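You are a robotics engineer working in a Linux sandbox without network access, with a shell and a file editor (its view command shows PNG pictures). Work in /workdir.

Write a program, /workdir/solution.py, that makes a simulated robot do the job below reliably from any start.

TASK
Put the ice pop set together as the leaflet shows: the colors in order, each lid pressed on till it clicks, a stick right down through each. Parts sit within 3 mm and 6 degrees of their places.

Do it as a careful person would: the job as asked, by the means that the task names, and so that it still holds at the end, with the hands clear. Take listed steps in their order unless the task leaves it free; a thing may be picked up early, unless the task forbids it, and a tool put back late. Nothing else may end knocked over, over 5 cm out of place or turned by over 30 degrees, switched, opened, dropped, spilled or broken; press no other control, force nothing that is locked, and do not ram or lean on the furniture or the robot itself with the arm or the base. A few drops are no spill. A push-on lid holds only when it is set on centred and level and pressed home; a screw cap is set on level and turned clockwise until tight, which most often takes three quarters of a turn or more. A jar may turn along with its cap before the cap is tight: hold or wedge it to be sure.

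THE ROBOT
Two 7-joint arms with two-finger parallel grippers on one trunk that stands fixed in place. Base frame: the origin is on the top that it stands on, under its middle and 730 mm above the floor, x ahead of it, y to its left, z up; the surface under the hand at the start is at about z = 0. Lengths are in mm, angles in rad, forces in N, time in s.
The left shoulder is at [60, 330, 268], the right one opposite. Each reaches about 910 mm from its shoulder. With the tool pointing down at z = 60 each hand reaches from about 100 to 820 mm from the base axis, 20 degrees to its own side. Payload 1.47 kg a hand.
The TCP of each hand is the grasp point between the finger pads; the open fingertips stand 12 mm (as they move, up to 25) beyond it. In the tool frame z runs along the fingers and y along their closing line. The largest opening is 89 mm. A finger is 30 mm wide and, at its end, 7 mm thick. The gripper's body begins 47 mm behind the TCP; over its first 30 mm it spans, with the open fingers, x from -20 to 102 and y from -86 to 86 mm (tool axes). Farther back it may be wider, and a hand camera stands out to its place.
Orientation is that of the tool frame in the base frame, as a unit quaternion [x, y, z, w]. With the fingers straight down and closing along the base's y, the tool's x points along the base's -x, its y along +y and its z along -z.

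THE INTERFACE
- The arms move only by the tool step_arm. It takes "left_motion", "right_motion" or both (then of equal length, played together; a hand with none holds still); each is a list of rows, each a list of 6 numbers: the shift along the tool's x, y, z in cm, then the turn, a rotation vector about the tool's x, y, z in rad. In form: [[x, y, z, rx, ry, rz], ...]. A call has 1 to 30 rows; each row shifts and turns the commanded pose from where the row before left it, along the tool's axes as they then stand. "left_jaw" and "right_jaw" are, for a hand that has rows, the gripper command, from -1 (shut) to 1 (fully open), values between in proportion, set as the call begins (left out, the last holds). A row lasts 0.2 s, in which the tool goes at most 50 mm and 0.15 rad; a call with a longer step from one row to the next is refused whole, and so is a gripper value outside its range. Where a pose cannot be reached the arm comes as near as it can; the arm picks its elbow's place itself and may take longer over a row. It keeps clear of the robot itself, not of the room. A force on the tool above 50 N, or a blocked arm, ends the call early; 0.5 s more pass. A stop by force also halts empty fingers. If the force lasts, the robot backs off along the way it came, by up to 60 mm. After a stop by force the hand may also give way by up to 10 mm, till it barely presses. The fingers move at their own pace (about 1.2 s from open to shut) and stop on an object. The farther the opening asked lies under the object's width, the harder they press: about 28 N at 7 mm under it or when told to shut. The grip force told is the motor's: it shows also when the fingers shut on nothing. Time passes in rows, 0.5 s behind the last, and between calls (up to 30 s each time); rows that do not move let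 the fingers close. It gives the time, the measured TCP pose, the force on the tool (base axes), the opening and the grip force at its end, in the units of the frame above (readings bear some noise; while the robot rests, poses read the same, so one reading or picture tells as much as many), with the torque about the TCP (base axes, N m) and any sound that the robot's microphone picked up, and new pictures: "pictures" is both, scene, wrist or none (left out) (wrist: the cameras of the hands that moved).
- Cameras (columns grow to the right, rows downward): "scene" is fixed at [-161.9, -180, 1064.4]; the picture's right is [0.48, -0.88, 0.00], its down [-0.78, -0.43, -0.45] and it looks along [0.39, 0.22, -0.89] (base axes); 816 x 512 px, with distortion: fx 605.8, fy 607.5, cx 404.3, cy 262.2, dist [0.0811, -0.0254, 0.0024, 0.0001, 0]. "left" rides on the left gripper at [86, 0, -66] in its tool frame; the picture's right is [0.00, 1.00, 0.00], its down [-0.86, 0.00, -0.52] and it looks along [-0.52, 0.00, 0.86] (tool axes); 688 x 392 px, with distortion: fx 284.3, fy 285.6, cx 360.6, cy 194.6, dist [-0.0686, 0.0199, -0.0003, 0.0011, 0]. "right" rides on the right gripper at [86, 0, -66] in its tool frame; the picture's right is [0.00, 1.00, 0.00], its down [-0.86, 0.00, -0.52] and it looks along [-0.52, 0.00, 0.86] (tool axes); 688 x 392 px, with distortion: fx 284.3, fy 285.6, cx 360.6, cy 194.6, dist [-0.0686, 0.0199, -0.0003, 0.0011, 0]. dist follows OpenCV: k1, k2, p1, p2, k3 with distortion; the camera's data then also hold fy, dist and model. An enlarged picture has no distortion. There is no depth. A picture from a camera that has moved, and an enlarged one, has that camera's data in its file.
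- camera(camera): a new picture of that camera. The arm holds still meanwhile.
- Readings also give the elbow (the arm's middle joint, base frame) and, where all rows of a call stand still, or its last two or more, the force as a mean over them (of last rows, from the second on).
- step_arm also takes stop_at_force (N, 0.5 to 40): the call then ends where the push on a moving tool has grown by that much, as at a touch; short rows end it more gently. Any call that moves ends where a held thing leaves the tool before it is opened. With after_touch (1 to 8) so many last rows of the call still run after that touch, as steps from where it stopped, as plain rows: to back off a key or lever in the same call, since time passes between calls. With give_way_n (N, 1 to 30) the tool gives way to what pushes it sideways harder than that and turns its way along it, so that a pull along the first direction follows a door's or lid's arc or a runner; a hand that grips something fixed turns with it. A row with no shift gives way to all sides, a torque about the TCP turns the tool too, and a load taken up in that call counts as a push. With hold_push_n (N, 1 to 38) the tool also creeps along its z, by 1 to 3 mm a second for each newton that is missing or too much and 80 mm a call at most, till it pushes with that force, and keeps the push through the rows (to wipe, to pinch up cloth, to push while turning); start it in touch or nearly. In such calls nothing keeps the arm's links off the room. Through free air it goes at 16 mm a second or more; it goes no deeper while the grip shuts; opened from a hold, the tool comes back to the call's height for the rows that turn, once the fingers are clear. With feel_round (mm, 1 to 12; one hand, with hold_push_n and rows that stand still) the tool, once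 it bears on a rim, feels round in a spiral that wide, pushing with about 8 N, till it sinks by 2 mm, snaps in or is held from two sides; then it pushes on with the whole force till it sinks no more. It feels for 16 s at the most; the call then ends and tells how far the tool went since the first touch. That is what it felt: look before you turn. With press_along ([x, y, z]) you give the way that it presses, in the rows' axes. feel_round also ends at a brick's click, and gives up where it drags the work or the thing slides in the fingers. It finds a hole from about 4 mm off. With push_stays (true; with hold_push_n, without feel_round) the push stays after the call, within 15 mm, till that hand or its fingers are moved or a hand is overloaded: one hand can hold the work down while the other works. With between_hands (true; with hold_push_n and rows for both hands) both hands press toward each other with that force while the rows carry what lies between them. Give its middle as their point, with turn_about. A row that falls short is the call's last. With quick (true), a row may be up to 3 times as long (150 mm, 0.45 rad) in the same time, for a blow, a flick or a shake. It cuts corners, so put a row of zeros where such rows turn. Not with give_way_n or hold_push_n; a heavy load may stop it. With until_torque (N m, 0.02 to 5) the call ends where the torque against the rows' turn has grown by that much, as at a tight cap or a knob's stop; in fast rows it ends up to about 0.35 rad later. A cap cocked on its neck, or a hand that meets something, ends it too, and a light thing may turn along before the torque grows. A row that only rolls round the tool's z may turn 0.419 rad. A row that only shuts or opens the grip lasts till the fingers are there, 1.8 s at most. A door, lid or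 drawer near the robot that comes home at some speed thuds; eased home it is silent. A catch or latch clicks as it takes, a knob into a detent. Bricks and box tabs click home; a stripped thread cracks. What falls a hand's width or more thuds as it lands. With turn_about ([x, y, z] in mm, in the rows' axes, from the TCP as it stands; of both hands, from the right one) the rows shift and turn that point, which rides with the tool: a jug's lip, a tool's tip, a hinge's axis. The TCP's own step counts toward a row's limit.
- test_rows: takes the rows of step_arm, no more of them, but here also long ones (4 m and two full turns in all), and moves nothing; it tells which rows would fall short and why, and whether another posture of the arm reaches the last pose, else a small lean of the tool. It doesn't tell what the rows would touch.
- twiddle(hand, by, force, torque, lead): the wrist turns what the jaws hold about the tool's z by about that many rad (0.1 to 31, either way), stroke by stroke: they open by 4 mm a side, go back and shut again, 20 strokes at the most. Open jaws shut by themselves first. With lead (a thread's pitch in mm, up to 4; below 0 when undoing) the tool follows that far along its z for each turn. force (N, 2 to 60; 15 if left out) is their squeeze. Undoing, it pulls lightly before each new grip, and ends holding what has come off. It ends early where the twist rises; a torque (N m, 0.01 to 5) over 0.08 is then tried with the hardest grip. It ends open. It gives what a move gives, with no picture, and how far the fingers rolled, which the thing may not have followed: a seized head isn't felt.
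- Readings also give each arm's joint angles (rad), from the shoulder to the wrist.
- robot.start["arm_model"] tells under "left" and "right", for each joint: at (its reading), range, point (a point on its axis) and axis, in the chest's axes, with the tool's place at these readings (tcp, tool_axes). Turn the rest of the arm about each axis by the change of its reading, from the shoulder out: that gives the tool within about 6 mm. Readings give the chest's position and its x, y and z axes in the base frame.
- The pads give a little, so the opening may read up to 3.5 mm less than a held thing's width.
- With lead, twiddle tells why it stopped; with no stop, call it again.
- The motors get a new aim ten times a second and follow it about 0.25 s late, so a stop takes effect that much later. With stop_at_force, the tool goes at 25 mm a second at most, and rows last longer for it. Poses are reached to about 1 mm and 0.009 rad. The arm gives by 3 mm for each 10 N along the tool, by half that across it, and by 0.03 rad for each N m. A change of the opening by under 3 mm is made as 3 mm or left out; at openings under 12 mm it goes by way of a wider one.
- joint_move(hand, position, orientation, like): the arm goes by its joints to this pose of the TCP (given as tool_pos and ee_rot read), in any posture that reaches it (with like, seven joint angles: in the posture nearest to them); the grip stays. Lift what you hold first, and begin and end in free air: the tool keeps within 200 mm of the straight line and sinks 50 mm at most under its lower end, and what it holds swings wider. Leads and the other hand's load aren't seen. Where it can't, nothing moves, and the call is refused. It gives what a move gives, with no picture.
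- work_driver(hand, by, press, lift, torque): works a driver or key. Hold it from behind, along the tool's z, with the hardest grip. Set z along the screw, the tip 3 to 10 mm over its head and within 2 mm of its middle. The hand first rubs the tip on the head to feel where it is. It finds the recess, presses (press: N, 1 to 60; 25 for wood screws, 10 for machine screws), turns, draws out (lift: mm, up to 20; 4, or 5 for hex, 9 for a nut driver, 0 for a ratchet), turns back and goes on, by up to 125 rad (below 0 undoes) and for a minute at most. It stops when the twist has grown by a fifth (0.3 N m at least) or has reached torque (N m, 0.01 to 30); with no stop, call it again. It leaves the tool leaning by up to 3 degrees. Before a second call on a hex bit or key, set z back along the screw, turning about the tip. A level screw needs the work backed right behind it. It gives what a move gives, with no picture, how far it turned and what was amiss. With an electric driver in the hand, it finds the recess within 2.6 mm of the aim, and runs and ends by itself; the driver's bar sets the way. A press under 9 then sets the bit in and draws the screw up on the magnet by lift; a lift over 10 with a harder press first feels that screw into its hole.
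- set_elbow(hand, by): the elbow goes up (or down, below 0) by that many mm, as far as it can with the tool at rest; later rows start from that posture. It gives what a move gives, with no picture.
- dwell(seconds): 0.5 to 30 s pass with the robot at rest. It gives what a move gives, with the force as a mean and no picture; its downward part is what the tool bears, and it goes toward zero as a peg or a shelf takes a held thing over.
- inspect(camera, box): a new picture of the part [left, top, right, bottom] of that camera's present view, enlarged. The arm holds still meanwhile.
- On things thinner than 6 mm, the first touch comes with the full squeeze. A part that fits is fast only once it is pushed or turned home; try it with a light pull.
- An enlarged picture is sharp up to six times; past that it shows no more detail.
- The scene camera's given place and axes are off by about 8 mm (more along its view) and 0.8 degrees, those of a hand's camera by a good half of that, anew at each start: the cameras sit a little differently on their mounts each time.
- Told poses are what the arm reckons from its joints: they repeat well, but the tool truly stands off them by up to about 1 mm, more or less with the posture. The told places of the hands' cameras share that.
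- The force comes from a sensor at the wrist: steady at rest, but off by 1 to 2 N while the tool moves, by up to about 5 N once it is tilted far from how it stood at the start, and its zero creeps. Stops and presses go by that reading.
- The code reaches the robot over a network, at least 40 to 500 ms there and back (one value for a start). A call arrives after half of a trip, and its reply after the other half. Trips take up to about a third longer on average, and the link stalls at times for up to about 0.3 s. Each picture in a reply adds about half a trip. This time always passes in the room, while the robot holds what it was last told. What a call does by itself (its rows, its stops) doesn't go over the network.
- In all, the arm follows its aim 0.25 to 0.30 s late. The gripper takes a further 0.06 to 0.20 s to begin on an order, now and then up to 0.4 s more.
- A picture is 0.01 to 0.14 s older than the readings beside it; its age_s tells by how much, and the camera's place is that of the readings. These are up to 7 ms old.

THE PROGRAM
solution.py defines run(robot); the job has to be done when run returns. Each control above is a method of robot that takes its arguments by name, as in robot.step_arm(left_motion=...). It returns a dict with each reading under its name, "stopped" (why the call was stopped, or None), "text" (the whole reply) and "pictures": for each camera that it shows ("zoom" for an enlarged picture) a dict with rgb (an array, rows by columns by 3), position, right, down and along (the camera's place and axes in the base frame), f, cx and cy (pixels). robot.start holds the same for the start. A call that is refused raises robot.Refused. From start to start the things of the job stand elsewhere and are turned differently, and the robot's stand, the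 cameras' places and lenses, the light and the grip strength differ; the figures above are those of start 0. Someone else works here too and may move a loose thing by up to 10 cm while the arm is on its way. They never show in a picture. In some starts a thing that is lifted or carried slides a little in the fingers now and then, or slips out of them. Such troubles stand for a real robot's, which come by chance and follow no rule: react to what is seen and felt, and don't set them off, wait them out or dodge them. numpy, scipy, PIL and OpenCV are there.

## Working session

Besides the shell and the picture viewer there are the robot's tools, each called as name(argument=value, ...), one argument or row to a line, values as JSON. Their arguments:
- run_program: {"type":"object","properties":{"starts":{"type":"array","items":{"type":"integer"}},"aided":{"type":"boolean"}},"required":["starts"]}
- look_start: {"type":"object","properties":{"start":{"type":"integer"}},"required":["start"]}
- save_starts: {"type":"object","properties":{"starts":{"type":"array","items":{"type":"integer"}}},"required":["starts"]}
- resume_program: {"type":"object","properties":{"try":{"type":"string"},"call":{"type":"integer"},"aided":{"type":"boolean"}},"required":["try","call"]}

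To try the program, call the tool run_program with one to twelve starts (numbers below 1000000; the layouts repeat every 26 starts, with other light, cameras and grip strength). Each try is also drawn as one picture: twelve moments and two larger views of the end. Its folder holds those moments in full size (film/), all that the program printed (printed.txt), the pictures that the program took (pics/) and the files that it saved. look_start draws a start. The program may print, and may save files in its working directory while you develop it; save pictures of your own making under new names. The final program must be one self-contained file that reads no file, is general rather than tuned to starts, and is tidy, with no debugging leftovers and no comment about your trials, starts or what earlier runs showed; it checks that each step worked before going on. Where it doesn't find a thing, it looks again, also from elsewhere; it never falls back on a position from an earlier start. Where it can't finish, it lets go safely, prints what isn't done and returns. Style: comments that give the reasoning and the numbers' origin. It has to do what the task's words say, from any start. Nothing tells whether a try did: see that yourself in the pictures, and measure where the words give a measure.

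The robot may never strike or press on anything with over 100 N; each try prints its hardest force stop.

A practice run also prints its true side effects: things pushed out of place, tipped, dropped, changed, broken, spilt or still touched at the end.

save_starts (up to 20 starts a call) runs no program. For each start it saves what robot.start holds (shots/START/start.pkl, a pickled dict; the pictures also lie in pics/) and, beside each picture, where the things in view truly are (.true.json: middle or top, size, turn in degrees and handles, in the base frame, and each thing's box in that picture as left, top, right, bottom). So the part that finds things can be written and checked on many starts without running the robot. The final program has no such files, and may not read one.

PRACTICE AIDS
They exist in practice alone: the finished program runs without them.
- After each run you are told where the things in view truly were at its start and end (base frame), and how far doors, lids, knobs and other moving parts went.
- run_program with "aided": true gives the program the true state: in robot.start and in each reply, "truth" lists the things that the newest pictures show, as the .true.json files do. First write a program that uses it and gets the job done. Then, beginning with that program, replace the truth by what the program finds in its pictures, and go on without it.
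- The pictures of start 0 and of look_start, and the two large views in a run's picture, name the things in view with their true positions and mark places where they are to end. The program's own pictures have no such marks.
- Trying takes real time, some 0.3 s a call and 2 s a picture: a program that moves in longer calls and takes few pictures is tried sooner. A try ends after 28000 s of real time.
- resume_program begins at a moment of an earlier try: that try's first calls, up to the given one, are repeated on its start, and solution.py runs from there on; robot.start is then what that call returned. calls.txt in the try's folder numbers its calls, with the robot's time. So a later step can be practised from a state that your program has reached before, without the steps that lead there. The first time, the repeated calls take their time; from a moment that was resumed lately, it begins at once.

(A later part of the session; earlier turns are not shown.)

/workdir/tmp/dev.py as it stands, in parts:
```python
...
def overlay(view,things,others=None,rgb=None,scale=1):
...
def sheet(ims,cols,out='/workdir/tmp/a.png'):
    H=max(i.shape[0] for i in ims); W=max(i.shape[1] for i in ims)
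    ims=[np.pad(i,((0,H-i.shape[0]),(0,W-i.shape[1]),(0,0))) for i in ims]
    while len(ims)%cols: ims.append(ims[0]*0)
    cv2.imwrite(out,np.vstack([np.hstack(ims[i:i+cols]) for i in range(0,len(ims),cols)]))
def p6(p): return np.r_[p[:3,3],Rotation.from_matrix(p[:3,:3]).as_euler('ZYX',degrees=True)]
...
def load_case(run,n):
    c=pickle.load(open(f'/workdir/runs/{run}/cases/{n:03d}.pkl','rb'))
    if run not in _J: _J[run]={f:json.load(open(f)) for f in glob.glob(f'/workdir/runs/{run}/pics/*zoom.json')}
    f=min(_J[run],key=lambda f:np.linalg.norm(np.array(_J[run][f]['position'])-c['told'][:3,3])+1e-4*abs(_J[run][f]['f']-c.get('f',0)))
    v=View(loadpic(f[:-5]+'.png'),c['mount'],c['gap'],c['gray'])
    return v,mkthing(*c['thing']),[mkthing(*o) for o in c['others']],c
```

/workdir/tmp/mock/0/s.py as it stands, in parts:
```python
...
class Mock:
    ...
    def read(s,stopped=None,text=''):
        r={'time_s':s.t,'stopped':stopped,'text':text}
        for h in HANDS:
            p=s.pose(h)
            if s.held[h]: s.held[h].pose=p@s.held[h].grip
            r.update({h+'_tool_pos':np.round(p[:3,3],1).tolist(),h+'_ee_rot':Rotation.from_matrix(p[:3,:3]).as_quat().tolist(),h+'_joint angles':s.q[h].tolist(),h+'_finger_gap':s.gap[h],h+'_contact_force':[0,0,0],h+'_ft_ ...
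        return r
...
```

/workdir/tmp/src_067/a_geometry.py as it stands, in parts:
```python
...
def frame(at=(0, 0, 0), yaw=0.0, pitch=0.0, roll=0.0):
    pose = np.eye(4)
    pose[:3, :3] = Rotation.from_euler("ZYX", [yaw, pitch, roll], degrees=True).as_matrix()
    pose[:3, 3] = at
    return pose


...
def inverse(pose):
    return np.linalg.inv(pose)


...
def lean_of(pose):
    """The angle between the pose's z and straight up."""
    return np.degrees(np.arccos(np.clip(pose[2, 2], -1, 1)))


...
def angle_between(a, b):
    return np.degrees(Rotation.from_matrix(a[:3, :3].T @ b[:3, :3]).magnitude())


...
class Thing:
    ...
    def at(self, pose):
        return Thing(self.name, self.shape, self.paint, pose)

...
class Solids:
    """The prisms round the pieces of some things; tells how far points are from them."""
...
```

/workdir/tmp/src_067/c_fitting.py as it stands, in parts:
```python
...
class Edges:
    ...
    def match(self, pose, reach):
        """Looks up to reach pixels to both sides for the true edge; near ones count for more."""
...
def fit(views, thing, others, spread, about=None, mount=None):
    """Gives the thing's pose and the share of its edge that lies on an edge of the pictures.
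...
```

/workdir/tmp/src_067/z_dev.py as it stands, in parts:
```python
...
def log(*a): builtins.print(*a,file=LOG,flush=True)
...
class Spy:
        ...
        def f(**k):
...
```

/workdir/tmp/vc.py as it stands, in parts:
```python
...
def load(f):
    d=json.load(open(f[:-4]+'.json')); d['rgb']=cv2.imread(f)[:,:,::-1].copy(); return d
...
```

```bash
cd /workdir; cat > tmp/sw.py <<'E'
exec(open('tmp/dev.py').read())
ims=[]
for run,n in [('068_start147',6),('068_start147',13),('068_start144',10),('068_start144',32)]:
    v,t,o,c=load_case(run,n); ab=c['about']; others=Solids(o); res=[]
    print(run,n,t.name,c['held'],c['spread'])
    for sw in (-30,-20,-10,0,10,20,30):
        t0=time.time(); g=t.at(ab@frame(pitch=sw)@inverse(ab)@t.pose)
        p,sh=fit([v],g,others,(3,.5,6,.4,4,.7),ab); res.append((sh,p))
        print('  ',sw,'%.2f'%sh,p6(inverse(ab)@p@inverse(t.pose)@ab),'%.1fs'%(time.time()-t0))
    sh,p=max(res,key=lambda r:r[0]); ims+=[overlay(v,[t],others)[::-1,::-1],overlay(v,[t.at(p)],others)[::-1,::-1]]
sheet(ims,2,'tmp/v.png')
E
python tmp/sw.py; grep -n "^STAND\b" -A14 src/a_geometry.py
```

```text
068_start147 6 stand True (0.8, 0.5, 6.0, 0.4, 1.0, 0.7)
   -30 0.58 [ -4.8    0.49  -2.79  -0.48 -32.82   0.04] 0.1s
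   -20 0.53 [ -5.15  -0.02   3.19   0.4  -17.38  -0.07] 0.0s
   -10 0.54 [ -5.46   0.13  -3.77  -0.14 -14.59  -0.11] 0.0s
   0 0.75 [-8.54 -0.43 -5.3   0.47 -0.55  0.26] 0.1s
   10 0.84 [  0.29   0.06 -16.78   0.52   8.61  -0.3 ] 0.1s
   20 0.62 [ -0.7   -0.12 -11.45   0.2    7.96  -0.23] 0.1s
   30 0.52 [ -4.67  -0.16 -17.73  -0.36  17.64  -0.33] 0.1s
068_start147 13 stand True (0.8, 0.5, 6.0, 0.4, 1.0, 0.7)
   -30 0.61 [ -0.68   0.44  11.38  -0.31 -29.83   0.02] 0.1s
   -20 0.69 [  0.99   1.04  13.78  -1.04 -14.61  -0.19] 0.1s
   -10 0.53 [ 0.82  0.87  4.13 -0.94 -8.24  0.46] 0.1s
   0 0.67 [-0.21  1.   -0.61 -0.62 -0.03  0.76] 0.1s
   10 0.71 [-0.18  1.07 -0.83 -0.63 -0.05  0.66] 0.1s
   20 0.66 [-0.52  1.2   7.37 -0.87  0.17  0.19] 0.1s
   30 0.50 [ 6.83  0.94 -5.79 -0.63 10.45  0.76] 0.1s
068_start144 10 stand True (6, 0.5, 6, 0.4, 10.0, 0.7)
   -30 0.61 [ -8.23   1.44   0.72   1.66 -18.05   0.24] 0.1s
   -20 0.70 [-5.44  1.24  2.85  1.54 -6.82  0.53] 0.1s
   -10 0.66 [-4.28  1.32  2.71  1.36 -5.26  0.52] 0.1s
   0 0.19 [-1.12 -0.77 13.89  0.35  3.03 -0.36] 0.1s
   10 0.29 [ 1.12  0.23  8.42 -0.15 10.05  0.13] 0.1s
   20 0.67 [ 1.02 -0.42  7.18  0.37 23.95 -0.18] 0.0s
   30 0.54 [ 1.98 -0.4   3.82  0.43 27.59 -0.17] 0.1s
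068_start144 32 stand True (0.8, 0.5, 6.0, 0.4, 1.0, 0.7)
   -30 0.68 [ -6.13   0.21 -11.31   0.02 -17.7   -0.05] 0.1s
   -20 0.97 [  0.76   0.51 -10.23  -0.52  -7.3   -0.64] 0.1s
   -10 0.88 [  1.42   0.08 -10.52  -0.38  -6.69  -0.02] 0.1s
   0 0.88 [  1.03   0.14 -10.3   -0.37  -6.98  -0.11] 0.1s
   10 0.71 [ 3.16  0.07 -7.55 -0.75  2.58 -0.29] 0.1s
   20 0.67 [-1.5   0.09 -7.05 -1.25  3.28 -0.24] 0.1s
   30 0.65 [ 1.83  0.04 -9.4  -1.02  6.32 -0.21] 0.1s
279:STAND = Shape([box((-10, 10), (-28, 28), (0, 16)), box((-6, 6), (-28, 28), (16, STAND_TOP))]
280-              + [lathe((3.5, STAND_TOP), (3.5, 80.8), (2.3, PEG_TOP), centre=(0, y))
281-                 for y in (-PEG_Y, PEG_Y)],
282-              # In the shade its white sides take the colour of whatever they face.
283-              marks=[("any", outline((-5.9, 5.9), (-27.9, 27.9), STAND_TOP)),
284-                     ("any", outline((-9.9, 9.9), (-27.9, 27.9), 16))]
285-              + [("any", ring(2.3, PEG_TOP, (0, y), 16)) for y in (-PEG_Y, PEG_Y)],
286-              period=180, silhouette="any", lit=Shape([box((-6, 6), (-28, 28), (STAND_TOP, STAND_TOP + 1))]))
287-PLATE_HOLES = ([ring(18.23, PLATE_TOP, (PITCH * i, 0))[::-1] for i in range(-2, 3)]
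288-               + [ring(4.2, PLATE_TOP, (x, y), 16)[::-1]
289-                  for x in (-SOCKET_X, SOCKET_X) for y in (-PEG_Y, PEG_Y)])
290-PLATE = Shape([box((-150, 150), (-28, 28), (0, PLATE_TOP))],
291-              marks=[("white", loop) for loop in
292-                     PLATE_HOLES + [outline((-150, 150), (-28.1, 28.1), PLATE_TOP)]],
293-              holes=PLATE_HOLES[:5], period=180, silhouette=None)
```

View /workdir/tmp/v.png

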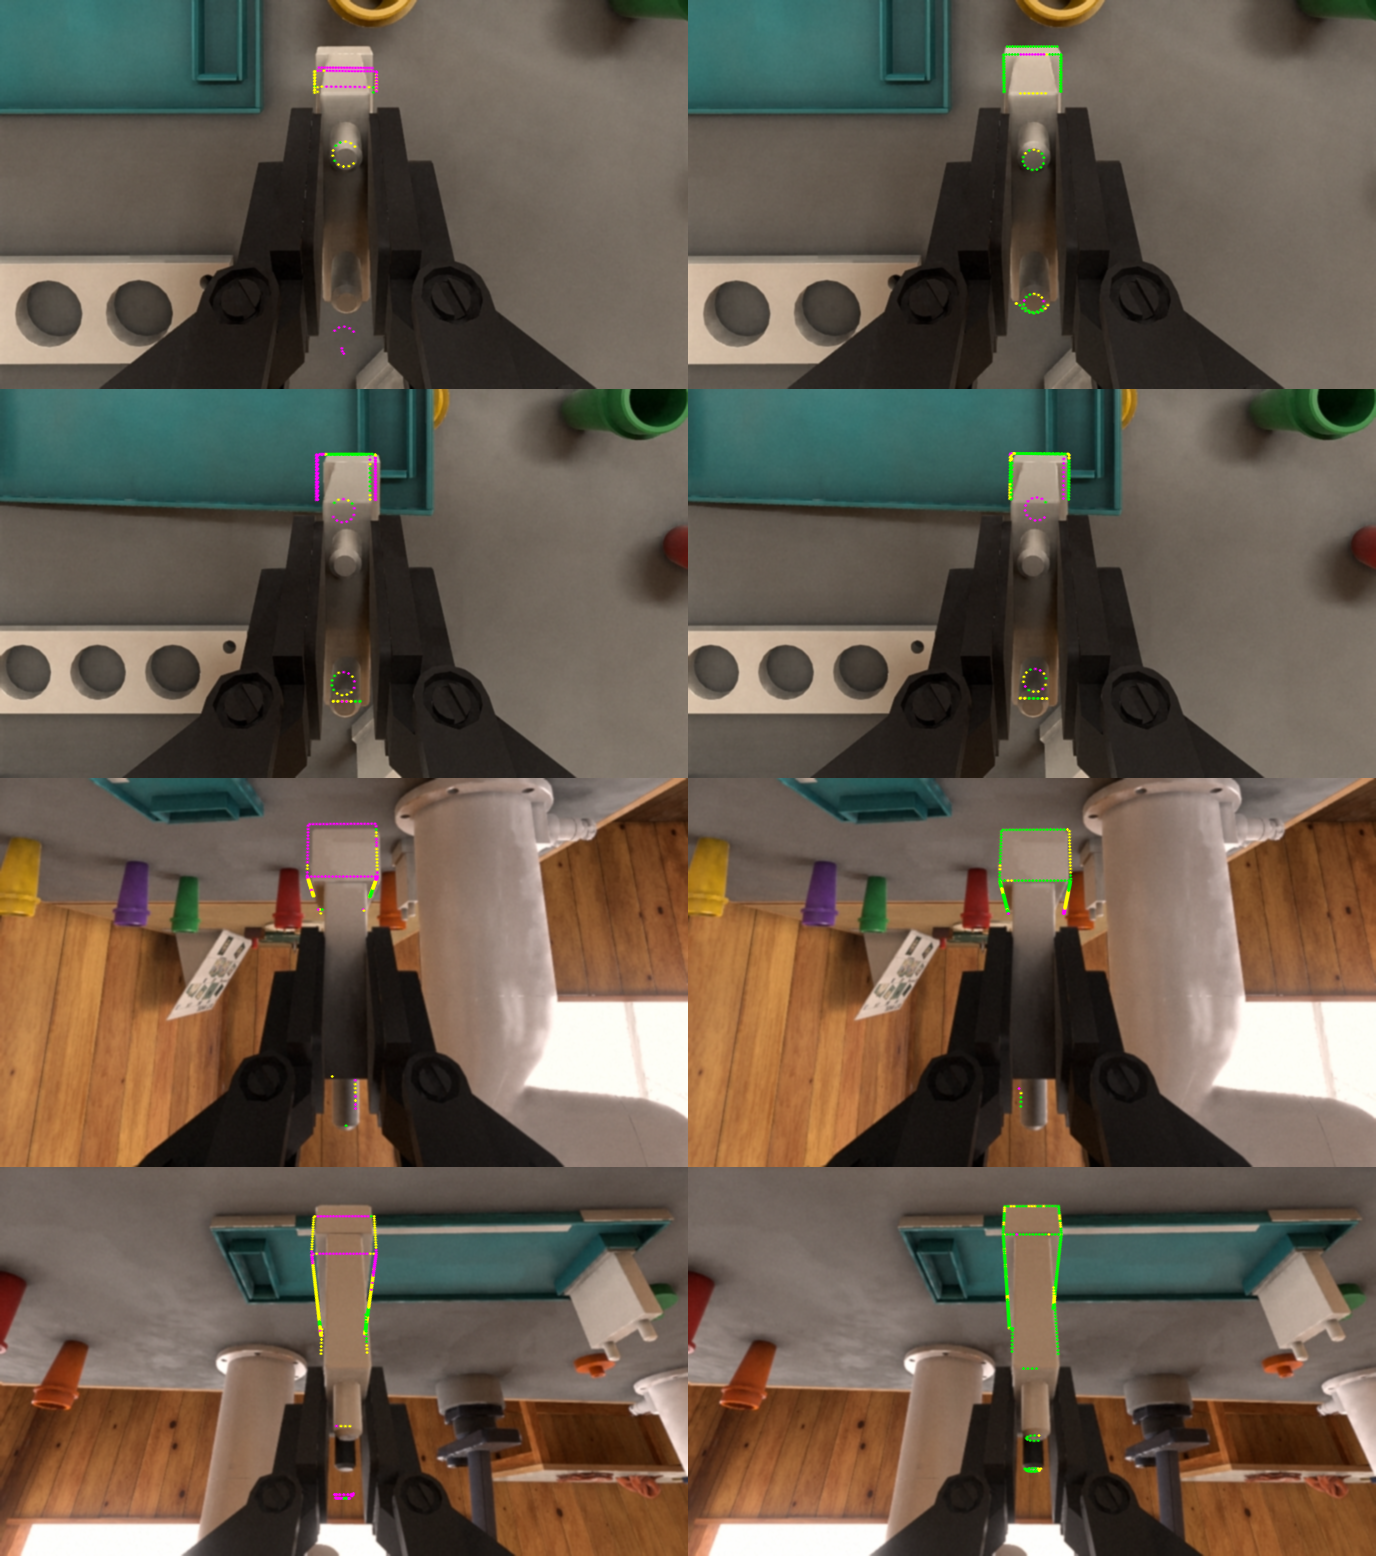

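```bash
cd /workdir; python tmp/held_stats.py 05 06 > tmp/hs.txt; tail -5 tmp/hs.txt; python - <<'E'
import pickle
ev=pickle.load(open('/workdir/tmp/held_ev.pkl','rb')); print(len(ev))
for d,n,t,name,tr in ev:
    k=max(range(len(tr)),key=lambda k:tr[k][0]-(0,.1,.15,.2,.2,.2)[k]); s,ch,f=tr[k]
    if 'stick' not in name and (abs(ch[2])>4 or abs(ch[4])>4): print(d,n,name,t,'trial',k,s,ch,'fit',f)
E
```

```text
stand 178 [0.34 0.72 0.85 0.9 ]
plate 97 [0.08 0.16 0.78 0.84]
mold 346 [0.62 0.76 0.88 0.95]
lid 408 [0.3  0.54 0.79 0.89]
stick 304 [0.51 0.86 0.98 1.  ]
1333
/050_start89 107 stand ('-45', '12') trial 0 0.34 [0.1, 0.0, 16.7, -0.0, 0.2, 0.0] fit 12
051_start103 102 stand ('0', '12') trial 0 0.93 [0.1, 0.2, -4.7, 0.1, -0.1, -0.2] fit 8
/051_start92 85 stand ('0', '12') trial 0 0.87 [-0.8, 1.3, -7.3, -0.2, -0.5, -0.0] fit 7
/051_start95 127 stand ('30', '12') trial 1 0.76 [-3.6, 0.6, -11.6, -0.2, -0.8, 0.2] fit 6
/051_start98 232 stand ('0', '12') trial 0 0.92 [0.3, 0.7, -6.2, 0.1, 0.5, -0.0] fit 34
/053_start60 149 rack plate ('0', '9.80') trial 0 0.08 [0.4, -0.2, -5.6, 0.1, 0.0, -0.0] fit 26
/053_start60 152 rack plate ('0', '9.80') trial 0 0.16 [0.1, -0.9, -22.4, 0.1, 0.2, -0.1] fit 29
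/053_start60 155 rack plate ('0', '9.80') trial 0 0.16 [-0.3, 0.3, -4.4, 0.5, -0.1, -0.0] fit 32
/053_start60 276 rack plate ('0', '9.80') trial 0 0.08 [-0.1, 0.3, -7.7, -0.3, -0.0, 0.0] fit 53
/053_start60 280 rack plate ('0', '9.80') trial 0 0.16 [-0.0, 0.3, -5.1, -0.1, -0.0, 0.0] fit 56
/053_start60 283 rack plate ('0', '9.80') trial 0 0.28 [-0.1, 0.3, 7.6, 0.5, 0.5, -0.0] fit 59
/053_start95 127 stand ('30', '12') trial 0 0.69 [-2.3, 0.2, -11.1, -0.0, -1.2, -0.0] fit 5
/053_start95 140 stand ('30', '12') trial 0 0.7 [-1.0, 0.2, 12.1, 0.0, 1.4, -0.2] fit 9
/053_start95 160 stand ('30', '12') trial 0 0.73 [-1.3, 0.4, -8.2, 0.1, -0.6, 0.2] fit 13
/053_start95 471 rack plate ('0', '9.80') trial 1 0.17 [12.1, 0.1, 13.9, 0.3, 4.1, -0.0] fit 59
/053_start95 474 rack plate ('0', '9.80') trial 0 0.06 [0.4, 0.3, -11.3, -0.5, -0.1, 0.0] fit 61
/053_start95 477 rack plate ('0', '9.80') trial 0 0.1 [-0.0, 0.3, -4.2, -0.9, -0.2, -0.0] fit 64
/053_start95 548 rack plate ('0', '9.80') trial 0 0.95 [0.3, 0.8, -5.6, -0.4, -0.2, 0.4] fit 73
/055_start92 290 rack plate ('0', '56') trial 0 0.86 [-0.3, -0.1, -6.2, -0.1, -0.2, -0.0] fit 10
/055_start92 411 rack plate ('0', '56') trial 0 0.88 [0.5, 0.1, -4.2, 0.1, -0.2, -0.2] fit 26
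/063_start60 1090 green lid ('0', '16') trial 1 0.57 [2.2, 0.1, -4.5, -0.0, -0.2, 0.0] fit 216
/063_start61 618 yellow lid ('15', '44.30') trial 1 0.36 [-2.2, 0.2, 3.0, 0.0, -8.3, -0.0] fit 96
/063_start61 621 yellow lid ('15', '44.30') trial 1 0.41 [-2.4, 0.2, 3.5, 0.0, -8.2, -0.0] fit 99
/063_start61 634 yellow lid ('15', '44.30') trial 2 0.33 [-2.1, 0.3, 4.3, 0.0, -10.2, -0.0] fit 106
/063_start61 647 yellow lid ('15', '44.30') trial 2 0.36 [2.3, 0.0, 2.5, -0.0, -12.8, 0.0] fit 112
/063_start62 214 rack plate ('0', '56') trial 0 0.81 [-0.2, -0.2, 5.2, -0.1, -0.0, -0.1] fit 31
/063_start62 697 purple lid ('30', '44.30') trial 2 0.7 [0.3, -0.3, -1.8, -0.0, -6.5, 0.0] fit 121
/063_start63 708 yellow lid ('15', '44.30') trial 1 0.5 [1.6, 0.2, -1.3, 0.0, 5.2, 0.1] fit 111
/063_start63 711 yellow lid ('15', '44.30') trial 0 0.2 [0.1, -0.0, 7.8, 0.0, 0.2, 0.0] fit 113
/063_start64 515 yellow lid ('0', '44.30') trial 0 1.0 [-2.2, -0.1, -4.7, -0.0, -0.1, 0.0] fit 78
/063_start65 550 orange lid ('15', '44.30') trial 1 0.26 [-2.1, -0.1, 5.1, 0.0, -8.5, -0.0] fit 90
/063_start65 556 orange lid ('15', '44.30') trial 1 0.3 [-2.0, -0.0, 5.1, -0.0, -8.7, 0.0] fit 96
065_start118 91 stand ('0', '12') trial 0 0.92 [-0.2, 0.8, -5.2, 0.2, -0.7, 0.2] fit 4
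066_start127 84 stand ('0', '12') trial 0 0.89 [-0.4, 0.5, -9.6, 0.1, 0.8, -0.3] fit 5
066_start130 144 rack plate ('0', '56') trial 0 0.84 [0.1, 0.8, -5.1, 0.5, 0.2, -0.1] fit 21
066_start132 119 stand ('0', '12') trial 0 0.84 [-0.6, -0.0, -4.9, -0.2, 1.1, -0.2] fit 13
068_start144 138 stand ('45', '12') trial 2 0.41 [-5.7, -0.4, 5.4, 0.2, 12.6, -0.2] fit 10
068_start144 233 stand ('-30', '12') trial 1 0.88 [1.0, 0.1, -10.3, -0.4, -7.0, -0.1] fit 33
068_start147 92 stand ('30', '12') trial 1 0.75 [-8.5, -0.4, -5.3, 0.5, -0.6, 0.3] fit 7
068_start147 108 stand ('30', '12') trial 0 0.62 [-0.4, 1.2, 7.3, -0.9, 0.1, 0.0] fit 13
068_start148 155 stand ('0', '12') trial 0 0.87 [0.8, -0.1, -8.8, -0.4, 0.6, 0.1] fit 19
068_start149 179 rack plate ('0', '56') trial 0 0.85 [0.2, 0.2, -4.7, -0.1, -2.3, 0.1] fit 30
068_start149 295 green mold ('0', '37') trial 0 0.85 [-0.1, 0.8, -7.5, 0.0, 0.7, 0.1] fit 60
```

```bash
cd /workdir; cat > tmp/hang.py <<'E'
import glob,re,sys
for d in sorted(sum((glob.glob('/workdir/runs/%s*'%a) for a in sys.argv[1:]),[])):
    try: L=open(d+'/log.txt').read().split('\n')
    except: continue
    def F(l):
        m=re.match(r'   #(\d+) t=\S+ (\S+) \w (\[.*?\]) F (\[.*?\])',l)
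        return m and (int(m.group(1)),m.group(2),eval(m.group(3))[2],eval(m.group(4))[2],'stop_at' in l,'jaw' in l)
    for i,l in enumerate(L):
        if l.startswith('touch'):
            before=[f for f in map(F,L[max(i-12,0):i]) if f and not f[4]]
            after=[f for f in map(F,L[i+1:i+8]) if f]
            if before and after and after[0][2]>[f for f in map(F,L[max(i-12,0):i]) if f][-1][2]+3 and not after[0][5]:
                dz=after[0][3]-before[-1][3]
                print('%5.1f'%dz,d[-12:],after[0][0],l[:60],'| then',[(round(f[2]-after[0][2]),round(f[3]-before[-1][3],1)) for f in after[1:3]])
E
python tmp/hang.py 04 05 06 | sort -n > tmp/hang.txt; wc -l tmp/hang.txt; head -24 tmp/hang.txt; tail -4 tmp/hang.txt
```

```text
149 tmp/hang.txt
 -1.8 068_start147 98 touch stand off [0.07, -0.06, 15.51] | then [(75, -1.7), (120, -2.1)]
 -0.8 /050_start85 153 touch rack plate off [0.29, -1.32, 8.54] | then [(0, -0.3)]
 -0.8 /050_start85 184 touch rack plate off [-0.08, -0.85, 8.56] | then [(-60, -0.5), (-155, 1.9)]
 -0.7 /040_start39 1040 touch green lid off [-0.09, -0.17, 6.11] | then [(33, -0.9), (82, -0.9)]
 -0.6 /050_start83 536 touch green lid off [0.06, -1.09, 6.1] | then [(32, 0.0), (82, -0.1)]
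 -0.6 /053_start95 154 touch stand off [-1.55, -0.27, 19.53] | then [(51, -0.5)]
 -0.6 /063_start63 532 touch red lid off [1.13, 0.66, 7.89] | then [(10, -0.5), (-6, -0.4)]
 -0.6 065_start114 373 touch orange lid off [0.53, 0.24, 5.04] | then [(33, -0.6), (31, -0.3)]
 -0.6 066_start125 335 touch red lid off [0.69, 0.49, 6.63] | then [(31, -0.4), (31, -0.4)]
 -0.5 /050_start85 169 touch rack plate off [0.61, -1.15, 8.64] | then [(1, -0.5)]
 -0.4 /045_start48 1077 touch yellow lid off [0.55, 0.56, 7.01] | then [(30, -0.4), (30, 0.0)]
 -0.4 /048_start64 384 touch red lid off [0.05, 1.24, 7.49] | then [(31, -0.2), (31, 0.0)]
 -0.4 /050_start91 479 touch orange lid off [0.29, 1.23, 6.09] | then [(32, -0.3), (30, 0.1)]
 -0.4 /051_start92 716 touch red lid off [0.28, -0.51, 6.71] | then [(31, -0.4), (31, -0.2)]
 -0.4 /063_start62 205 touch rack plate off [-0.18, 0.15, -5.01] | then [(0, -0.4)]
 -0.4 /063_start63 1017 touch stick off [0.29, 0.67, 87.81] | then [(32, -0.5), (31, -0.2)]
 -0.4 051_start101 405 touch orange lid off [0.37, 0.42, 6.65] | then [(32, -0.2), (32, -0.3)]
 -0.4 051_start102 86 touch stand off [0.61, -0.42, 13.08] | then [(78, -0.4), (76, 0.0)]
 -0.4 051_start103 95 touch stand off [-0.05, 0.56, 4.84] | then [(-1, 0.1)]
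 -0.3 /040_start37 677 touch red lid off [0.33, -0.48, 4.56] | then [(54, -0.1)]
 -0.3 /040_start37 911 touch orange lid off [-0.71, 0.5, -7.74] | then [(20, -0.2)]
 -0.3 /045_start42 351 touch orange mold off [-0.11, -0.56, -8.33] | then [(37, -0.1)]
 -0.3 /045_start44 1298 touch stick off [0.32, -0.22, 80.64] | then [(-61, -0.4), (-169, 0.7)]
 -0.3 /045_start48 389 touch yellow mold off [0.43, 0.22, 17.65] | then [(0, 0.3)]
  0.3 065_start119 517 touch yellow lid off [-0.25, -1.21, 6.41] | then [(32, 0.2), (80, -0.2)]
  0.4 065_start119 450 touch orange lid off [0.67, -1.65, 7.77] | then [(9, 0.4), (-13, 1.2)]
  0.5 /047_start57 446 touch yellow lid off [0.55, -0.38, 7.23] | then [(31, 0.2), (81, 0.2)]
  0.7 /045_start44 404 touch rack plate off [0.04, -0.86, 8.31] | then [(1, 0.1)]
```

```bash
cd /workdir; python - <<'E'
import glob,re,numpy as np
S=[]
for d in sorted(glob.glob('/workdir/runs/06*')):
    try: L=open(d+'/log.txt').read().split('\n')
    except: continue
    cur=[]
    for l in L+['   #0 inspect']:
        m=re.match(r'   #(\d+) inspect',l)
        if m:
            if cur: S.append((max(s-0.1*k for k,s in enumerate(cur)),d[-12:],n))
            cur=[]; n=m.group(1)
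        m=re.match(r'measure tray share (\S+)',l)
        if m: cur.append(float(m.group(1)))
S.sort(); print(len(S)); print([(round(s,2),d,n) for s,d,n in S[:28]])
E
cat tmp/main_r.py; ls runs/068_start147/*.pkl | head -4
```

```text
84
[(0.0, '068_start147', '278'), (0.02, '068_start147', '249'), (0.15, '068_start147', '180'), (0.26, '068_start147', '173'), (0.28, '068_start147', '102'), (0.28, '068_start147', '246'), (0.28, '068_start147', '275'), (0.32, '068_start147', '272'), (0.35, '068_start147', '177'), (0.35, '068_start147', '243'), (0.55, '068_start147', '105'), (0.73, '066_start124', '111'), (0.75, '066_start126', '117'), (0.83, '066_start131', '104'), (0.83, '068_start152', '112'), (0.84, '065_start118', '144'), (0.84, '068_start144', '230'), (0.85, '066_start126', '91'), (0.86, '066_start126', '78'), (0.86, '068_start147', '88'), (0.87, '065_start119', '91'), (0.9, '068_start152', '85'), (0.92, '066_start125', '83'), (0.93, '065_start115', '79'), (0.93, '068_start151', '101'), (0.95, '/063_start63', '79'), (0.96, '065_start120', '116'), (0.97, '065_start117', '87')]
def run(robot):
    import traceback
    w=restore(Assembly,robot,'/workdir/runs/063_start64/cp_876.pkl')
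    try:
        w.find_again([s for s in w.sticks if w.in_tray(s)][0])
        w.assemble(); w.withdraw()
    except Exception:
        log(traceback.format_exc()); print(traceback.format_exc()[-300:])
runs/068_start147/cp_070.pkl
runs/068_start147/cp_152.pkl
runs/068_start147/cp_228.pkl
runs/068_start147/cp_341.pkl
```

```bash
cd /workdir; cat > tmp/b_stand.py <<'E'
exec(open('tmp/dev.py').read())
ev=pickle.load(open('tmp/held_ev.pkl','rb'))
OLD=[(0,(0.8,.5,6,.4,1,.7),(0,0)),(.1,(3,.5,6,.4,4,.7),(0,0)),(.15,(6,.5,6,.4,10,.7),(0,0))]
V={'old':OLD,
   'a':OLD+[(.1,(1,.5,4,.4,4,.7),(-13,s)) for s in(-8,0,8)],
   'b':OLD+[(.05,(1,.5,4,.4,3,.7),(-13,s)) for s in(-8,0,8)],
   'c':OLD+[(.05,(1,.5,3,.4,3,.7),(z,s)) for z in (-8,-16) for s in(-8,0,8)],
   'd':OLD+[(.1,(1,.5,3,.4,3,.7),(z,s)) for z in (-8,-16) for s in(-8,0,8)]}
def logic(v,t,others,ab,trials,memo):
    best,lead=None,.4
    for h,sp,(z,s) in trials:
        if lead<1-h:
            if (sp,z,s) not in memo: memo[sp,z,s]=fit([v],t.at(ab@frame((0,0,z),pitch=s)@inverse(ab)@t.pose),others,sp,ab)
            p,sh=memo[sp,z,s]
            if sh-h>lead: best,lead=p,sh-h
    return best
SL=[(0,0),(-8,0),(-16,0),(-10,7),(-10,-7),(-16,8),(-16,-8)]
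E=[e for e in ev if e[3]=='stand' and e[2][1]=='12' and e[4][0][0]>.78 and abs(e[4][0][1][2])<3]
E=[e for e in E if e[2][0]!='0']+[e for e in E if e[2][0]=='0'][-20:]
part=int(sys.argv[1]); R=[]
for d,n,tl,name,tr in E[part::2]:
    run=[r for r in os.listdir('runs') if r.endswith(d.strip('/'))][0]
    try: v,t,o,c=load_case(run,tr[0][2])
    except Exception as e: continue
    if lean_of(t.pose)>20: continue
    ab=c['about']; others=Solids(o); t.pose=fit([v],t,others,OLD[0][1],ab)[0]
    for z,s in SL:
        g=t.at(ab@inverse(frame((0,0,z),pitch=s))@inverse(ab)@t.pose); memo={}
        for k,trials in V.items():
            p=logic(v,g,others,ab,trials,memo)
            R.append((k,int(tl[0]),(z,s),np.nan if p is None else np.linalg.norm((p-t.pose)[:2,3]),np.nan if p is None else angle_between(p,t.pose)))
pickle.dump(R,open('tmp/bs%d.pkl'%part,'wb'))
E
export OMP_NUM_THREADS=1 OPENBLAS_NUM_THREADS=1; time (python tmp/b_stand.py 0 & python tmp/b_stand.py 1; wait); cat > tmp/bs_show.py <<'E'
import pickle,numpy as np
R=pickle.load(open('tmp/bs0.pkl','rb'))+pickle.load(open('tmp/bs1.pkl','rb'))
for grp,f in (('tilt>10',lambda t:t>10),('0',lambda t:t==0),('tilt<0',lambda t:t<0)):
    print(grp)
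    for k in dict.fromkeys(r[0] for r in R):
        out=[]
        for sl in dict.fromkeys(r[2] for r in R):
            x=np.array([r[3:] for r in R if r[0]==k and r[2]==sl and f(r[1])])
            out.append('%s %d/%d(%d)'%(sl,((x[:,0]<1.5)&(x[:,1]<3)).sum(),len(x),(x[:,1]>5).sum()))
        print('  ',k.ljust(4),' '.join(out))
E
python tmp/bs_show.py
```

```text
tilt>10
   old  (0, 0) 5/5(0) (-8, 0) 5/5(0) (-16, 0) 4/5(0) (-10, 7) 2/5(3) (-10, -7) 4/5(1) (-16, 8) 1/5(3) (-16, -8) 4/5(0)
   a    (0, 0) 5/5(0) (-8, 0) 5/5(0) (-16, 0) 5/5(0) (-10, 7) 5/5(0) (-10, -7) 5/5(0) (-16, 8) 5/5(0) (-16, -8) 4/5(0)
   b    (0, 0) 4/5(0) (-8, 0) 5/5(0) (-16, 0) 5/5(0) (-10, 7) 5/5(0) (-10, -7) 5/5(0) (-16, 8) 5/5(0) (-16, -8) 5/5(0)
   c    (0, 0) 5/5(0) (-8, 0) 5/5(0) (-16, 0) 5/5(0) (-10, 7) 5/5(0) (-10, -7) 5/5(0) (-16, 8) 5/5(0) (-16, -8) 5/5(0)
   d    (0, 0) 5/5(0) (-8, 0) 5/5(0) (-16, 0) 5/5(0) (-10, 7) 5/5(0) (-10, -7) 5/5(0) (-16, 8) 5/5(0) (-16, -8) 5/5(0)
0
   old  (0, 0) 20/20(0) (-8, 0) 20/20(0) (-16, 0) 20/20(0) (-10, 7) 15/20(2) (-10, -7) 14/20(2) (-16, 8) 11/20(3) (-16, -8) 15/20(5)
   a    (0, 0) 20/20(0) (-8, 0) 20/20(0) (-16, 0) 20/20(0) (-10, 7) 20/20(0) (-10, -7) 19/20(0) (-16, 8) 19/20(0) (-16, -8) 20/20(0)
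   b    (0, 0) 20/20(0) (-8, 0) 20/20(0) (-16, 0) 20/20(0) (-10, 7) 20/20(0) (-10, -7) 20/20(0) (-16, 8) 19/20(0) (-16, -8) 20/20(0)
   c    (0, 0) 20/20(0) (-8, 0) 20/20(0) (-16, 0) 20/20(0) (-10, 7) 20/20(0) (-10, -7) 20/20(0) (-16, 8) 20/20(0) (-16, -8) 20/20(0)
   d    (0, 0) 20/20(0) (-8, 0) 20/20(0) (-16, 0) 20/20(0) (-10, 7) 20/20(0) (-10, -7) 20/20(0) (-16, 8) 20/20(0) (-16, -8) 20/20(0)
tilt<0
   old  (0, 0) 24/24(0) (-8, 0) 22/24(0) (-16, 0) 20/24(0) (-10, 7) 19/24(2) (-10, -7) 9/24(3) (-16, 8) 7/24(5) (-16, -8) 5/24(13)
   a    (0, 0) 24/24(0) (-8, 0) 23/24(0) (-16, 0) 22/24(0) (-10, 7) 21/24(0) (-10, -7) 12/24(1) (-16, 8) 20/24(0) (-16, -8) 15/24(3)
   b    (0, 0) 24/24(0) (-8, 0) 23/24(0) (-16, 0) 22/24(0) (-10, 7) 21/24(0) (-10, -7) 16/24(1) (-16, 8) 22/24(0) (-16, -8) 19/24(2)
   c    (0, 0) 24/24(0) (-8, 0) 23/24(0) (-16, 0) 21/24(0) (-10, 7) 22/24(0) (-10, -7) 18/24(1) (-16, 8) 20/24(0) (-16, -8) 19/24(1)
   d    (0, 0) 24/24(0) (-8, 0) 23/24(0) (-16, 0) 22/24(0) (-10, 7) 21/24(0) (-10, -7) 14/24(1) (-16, 8) 20/24(0) (-16, -8) 17/24(3)
real	3m20.175s
user	6m23.669s
sys	0m2.250s
```

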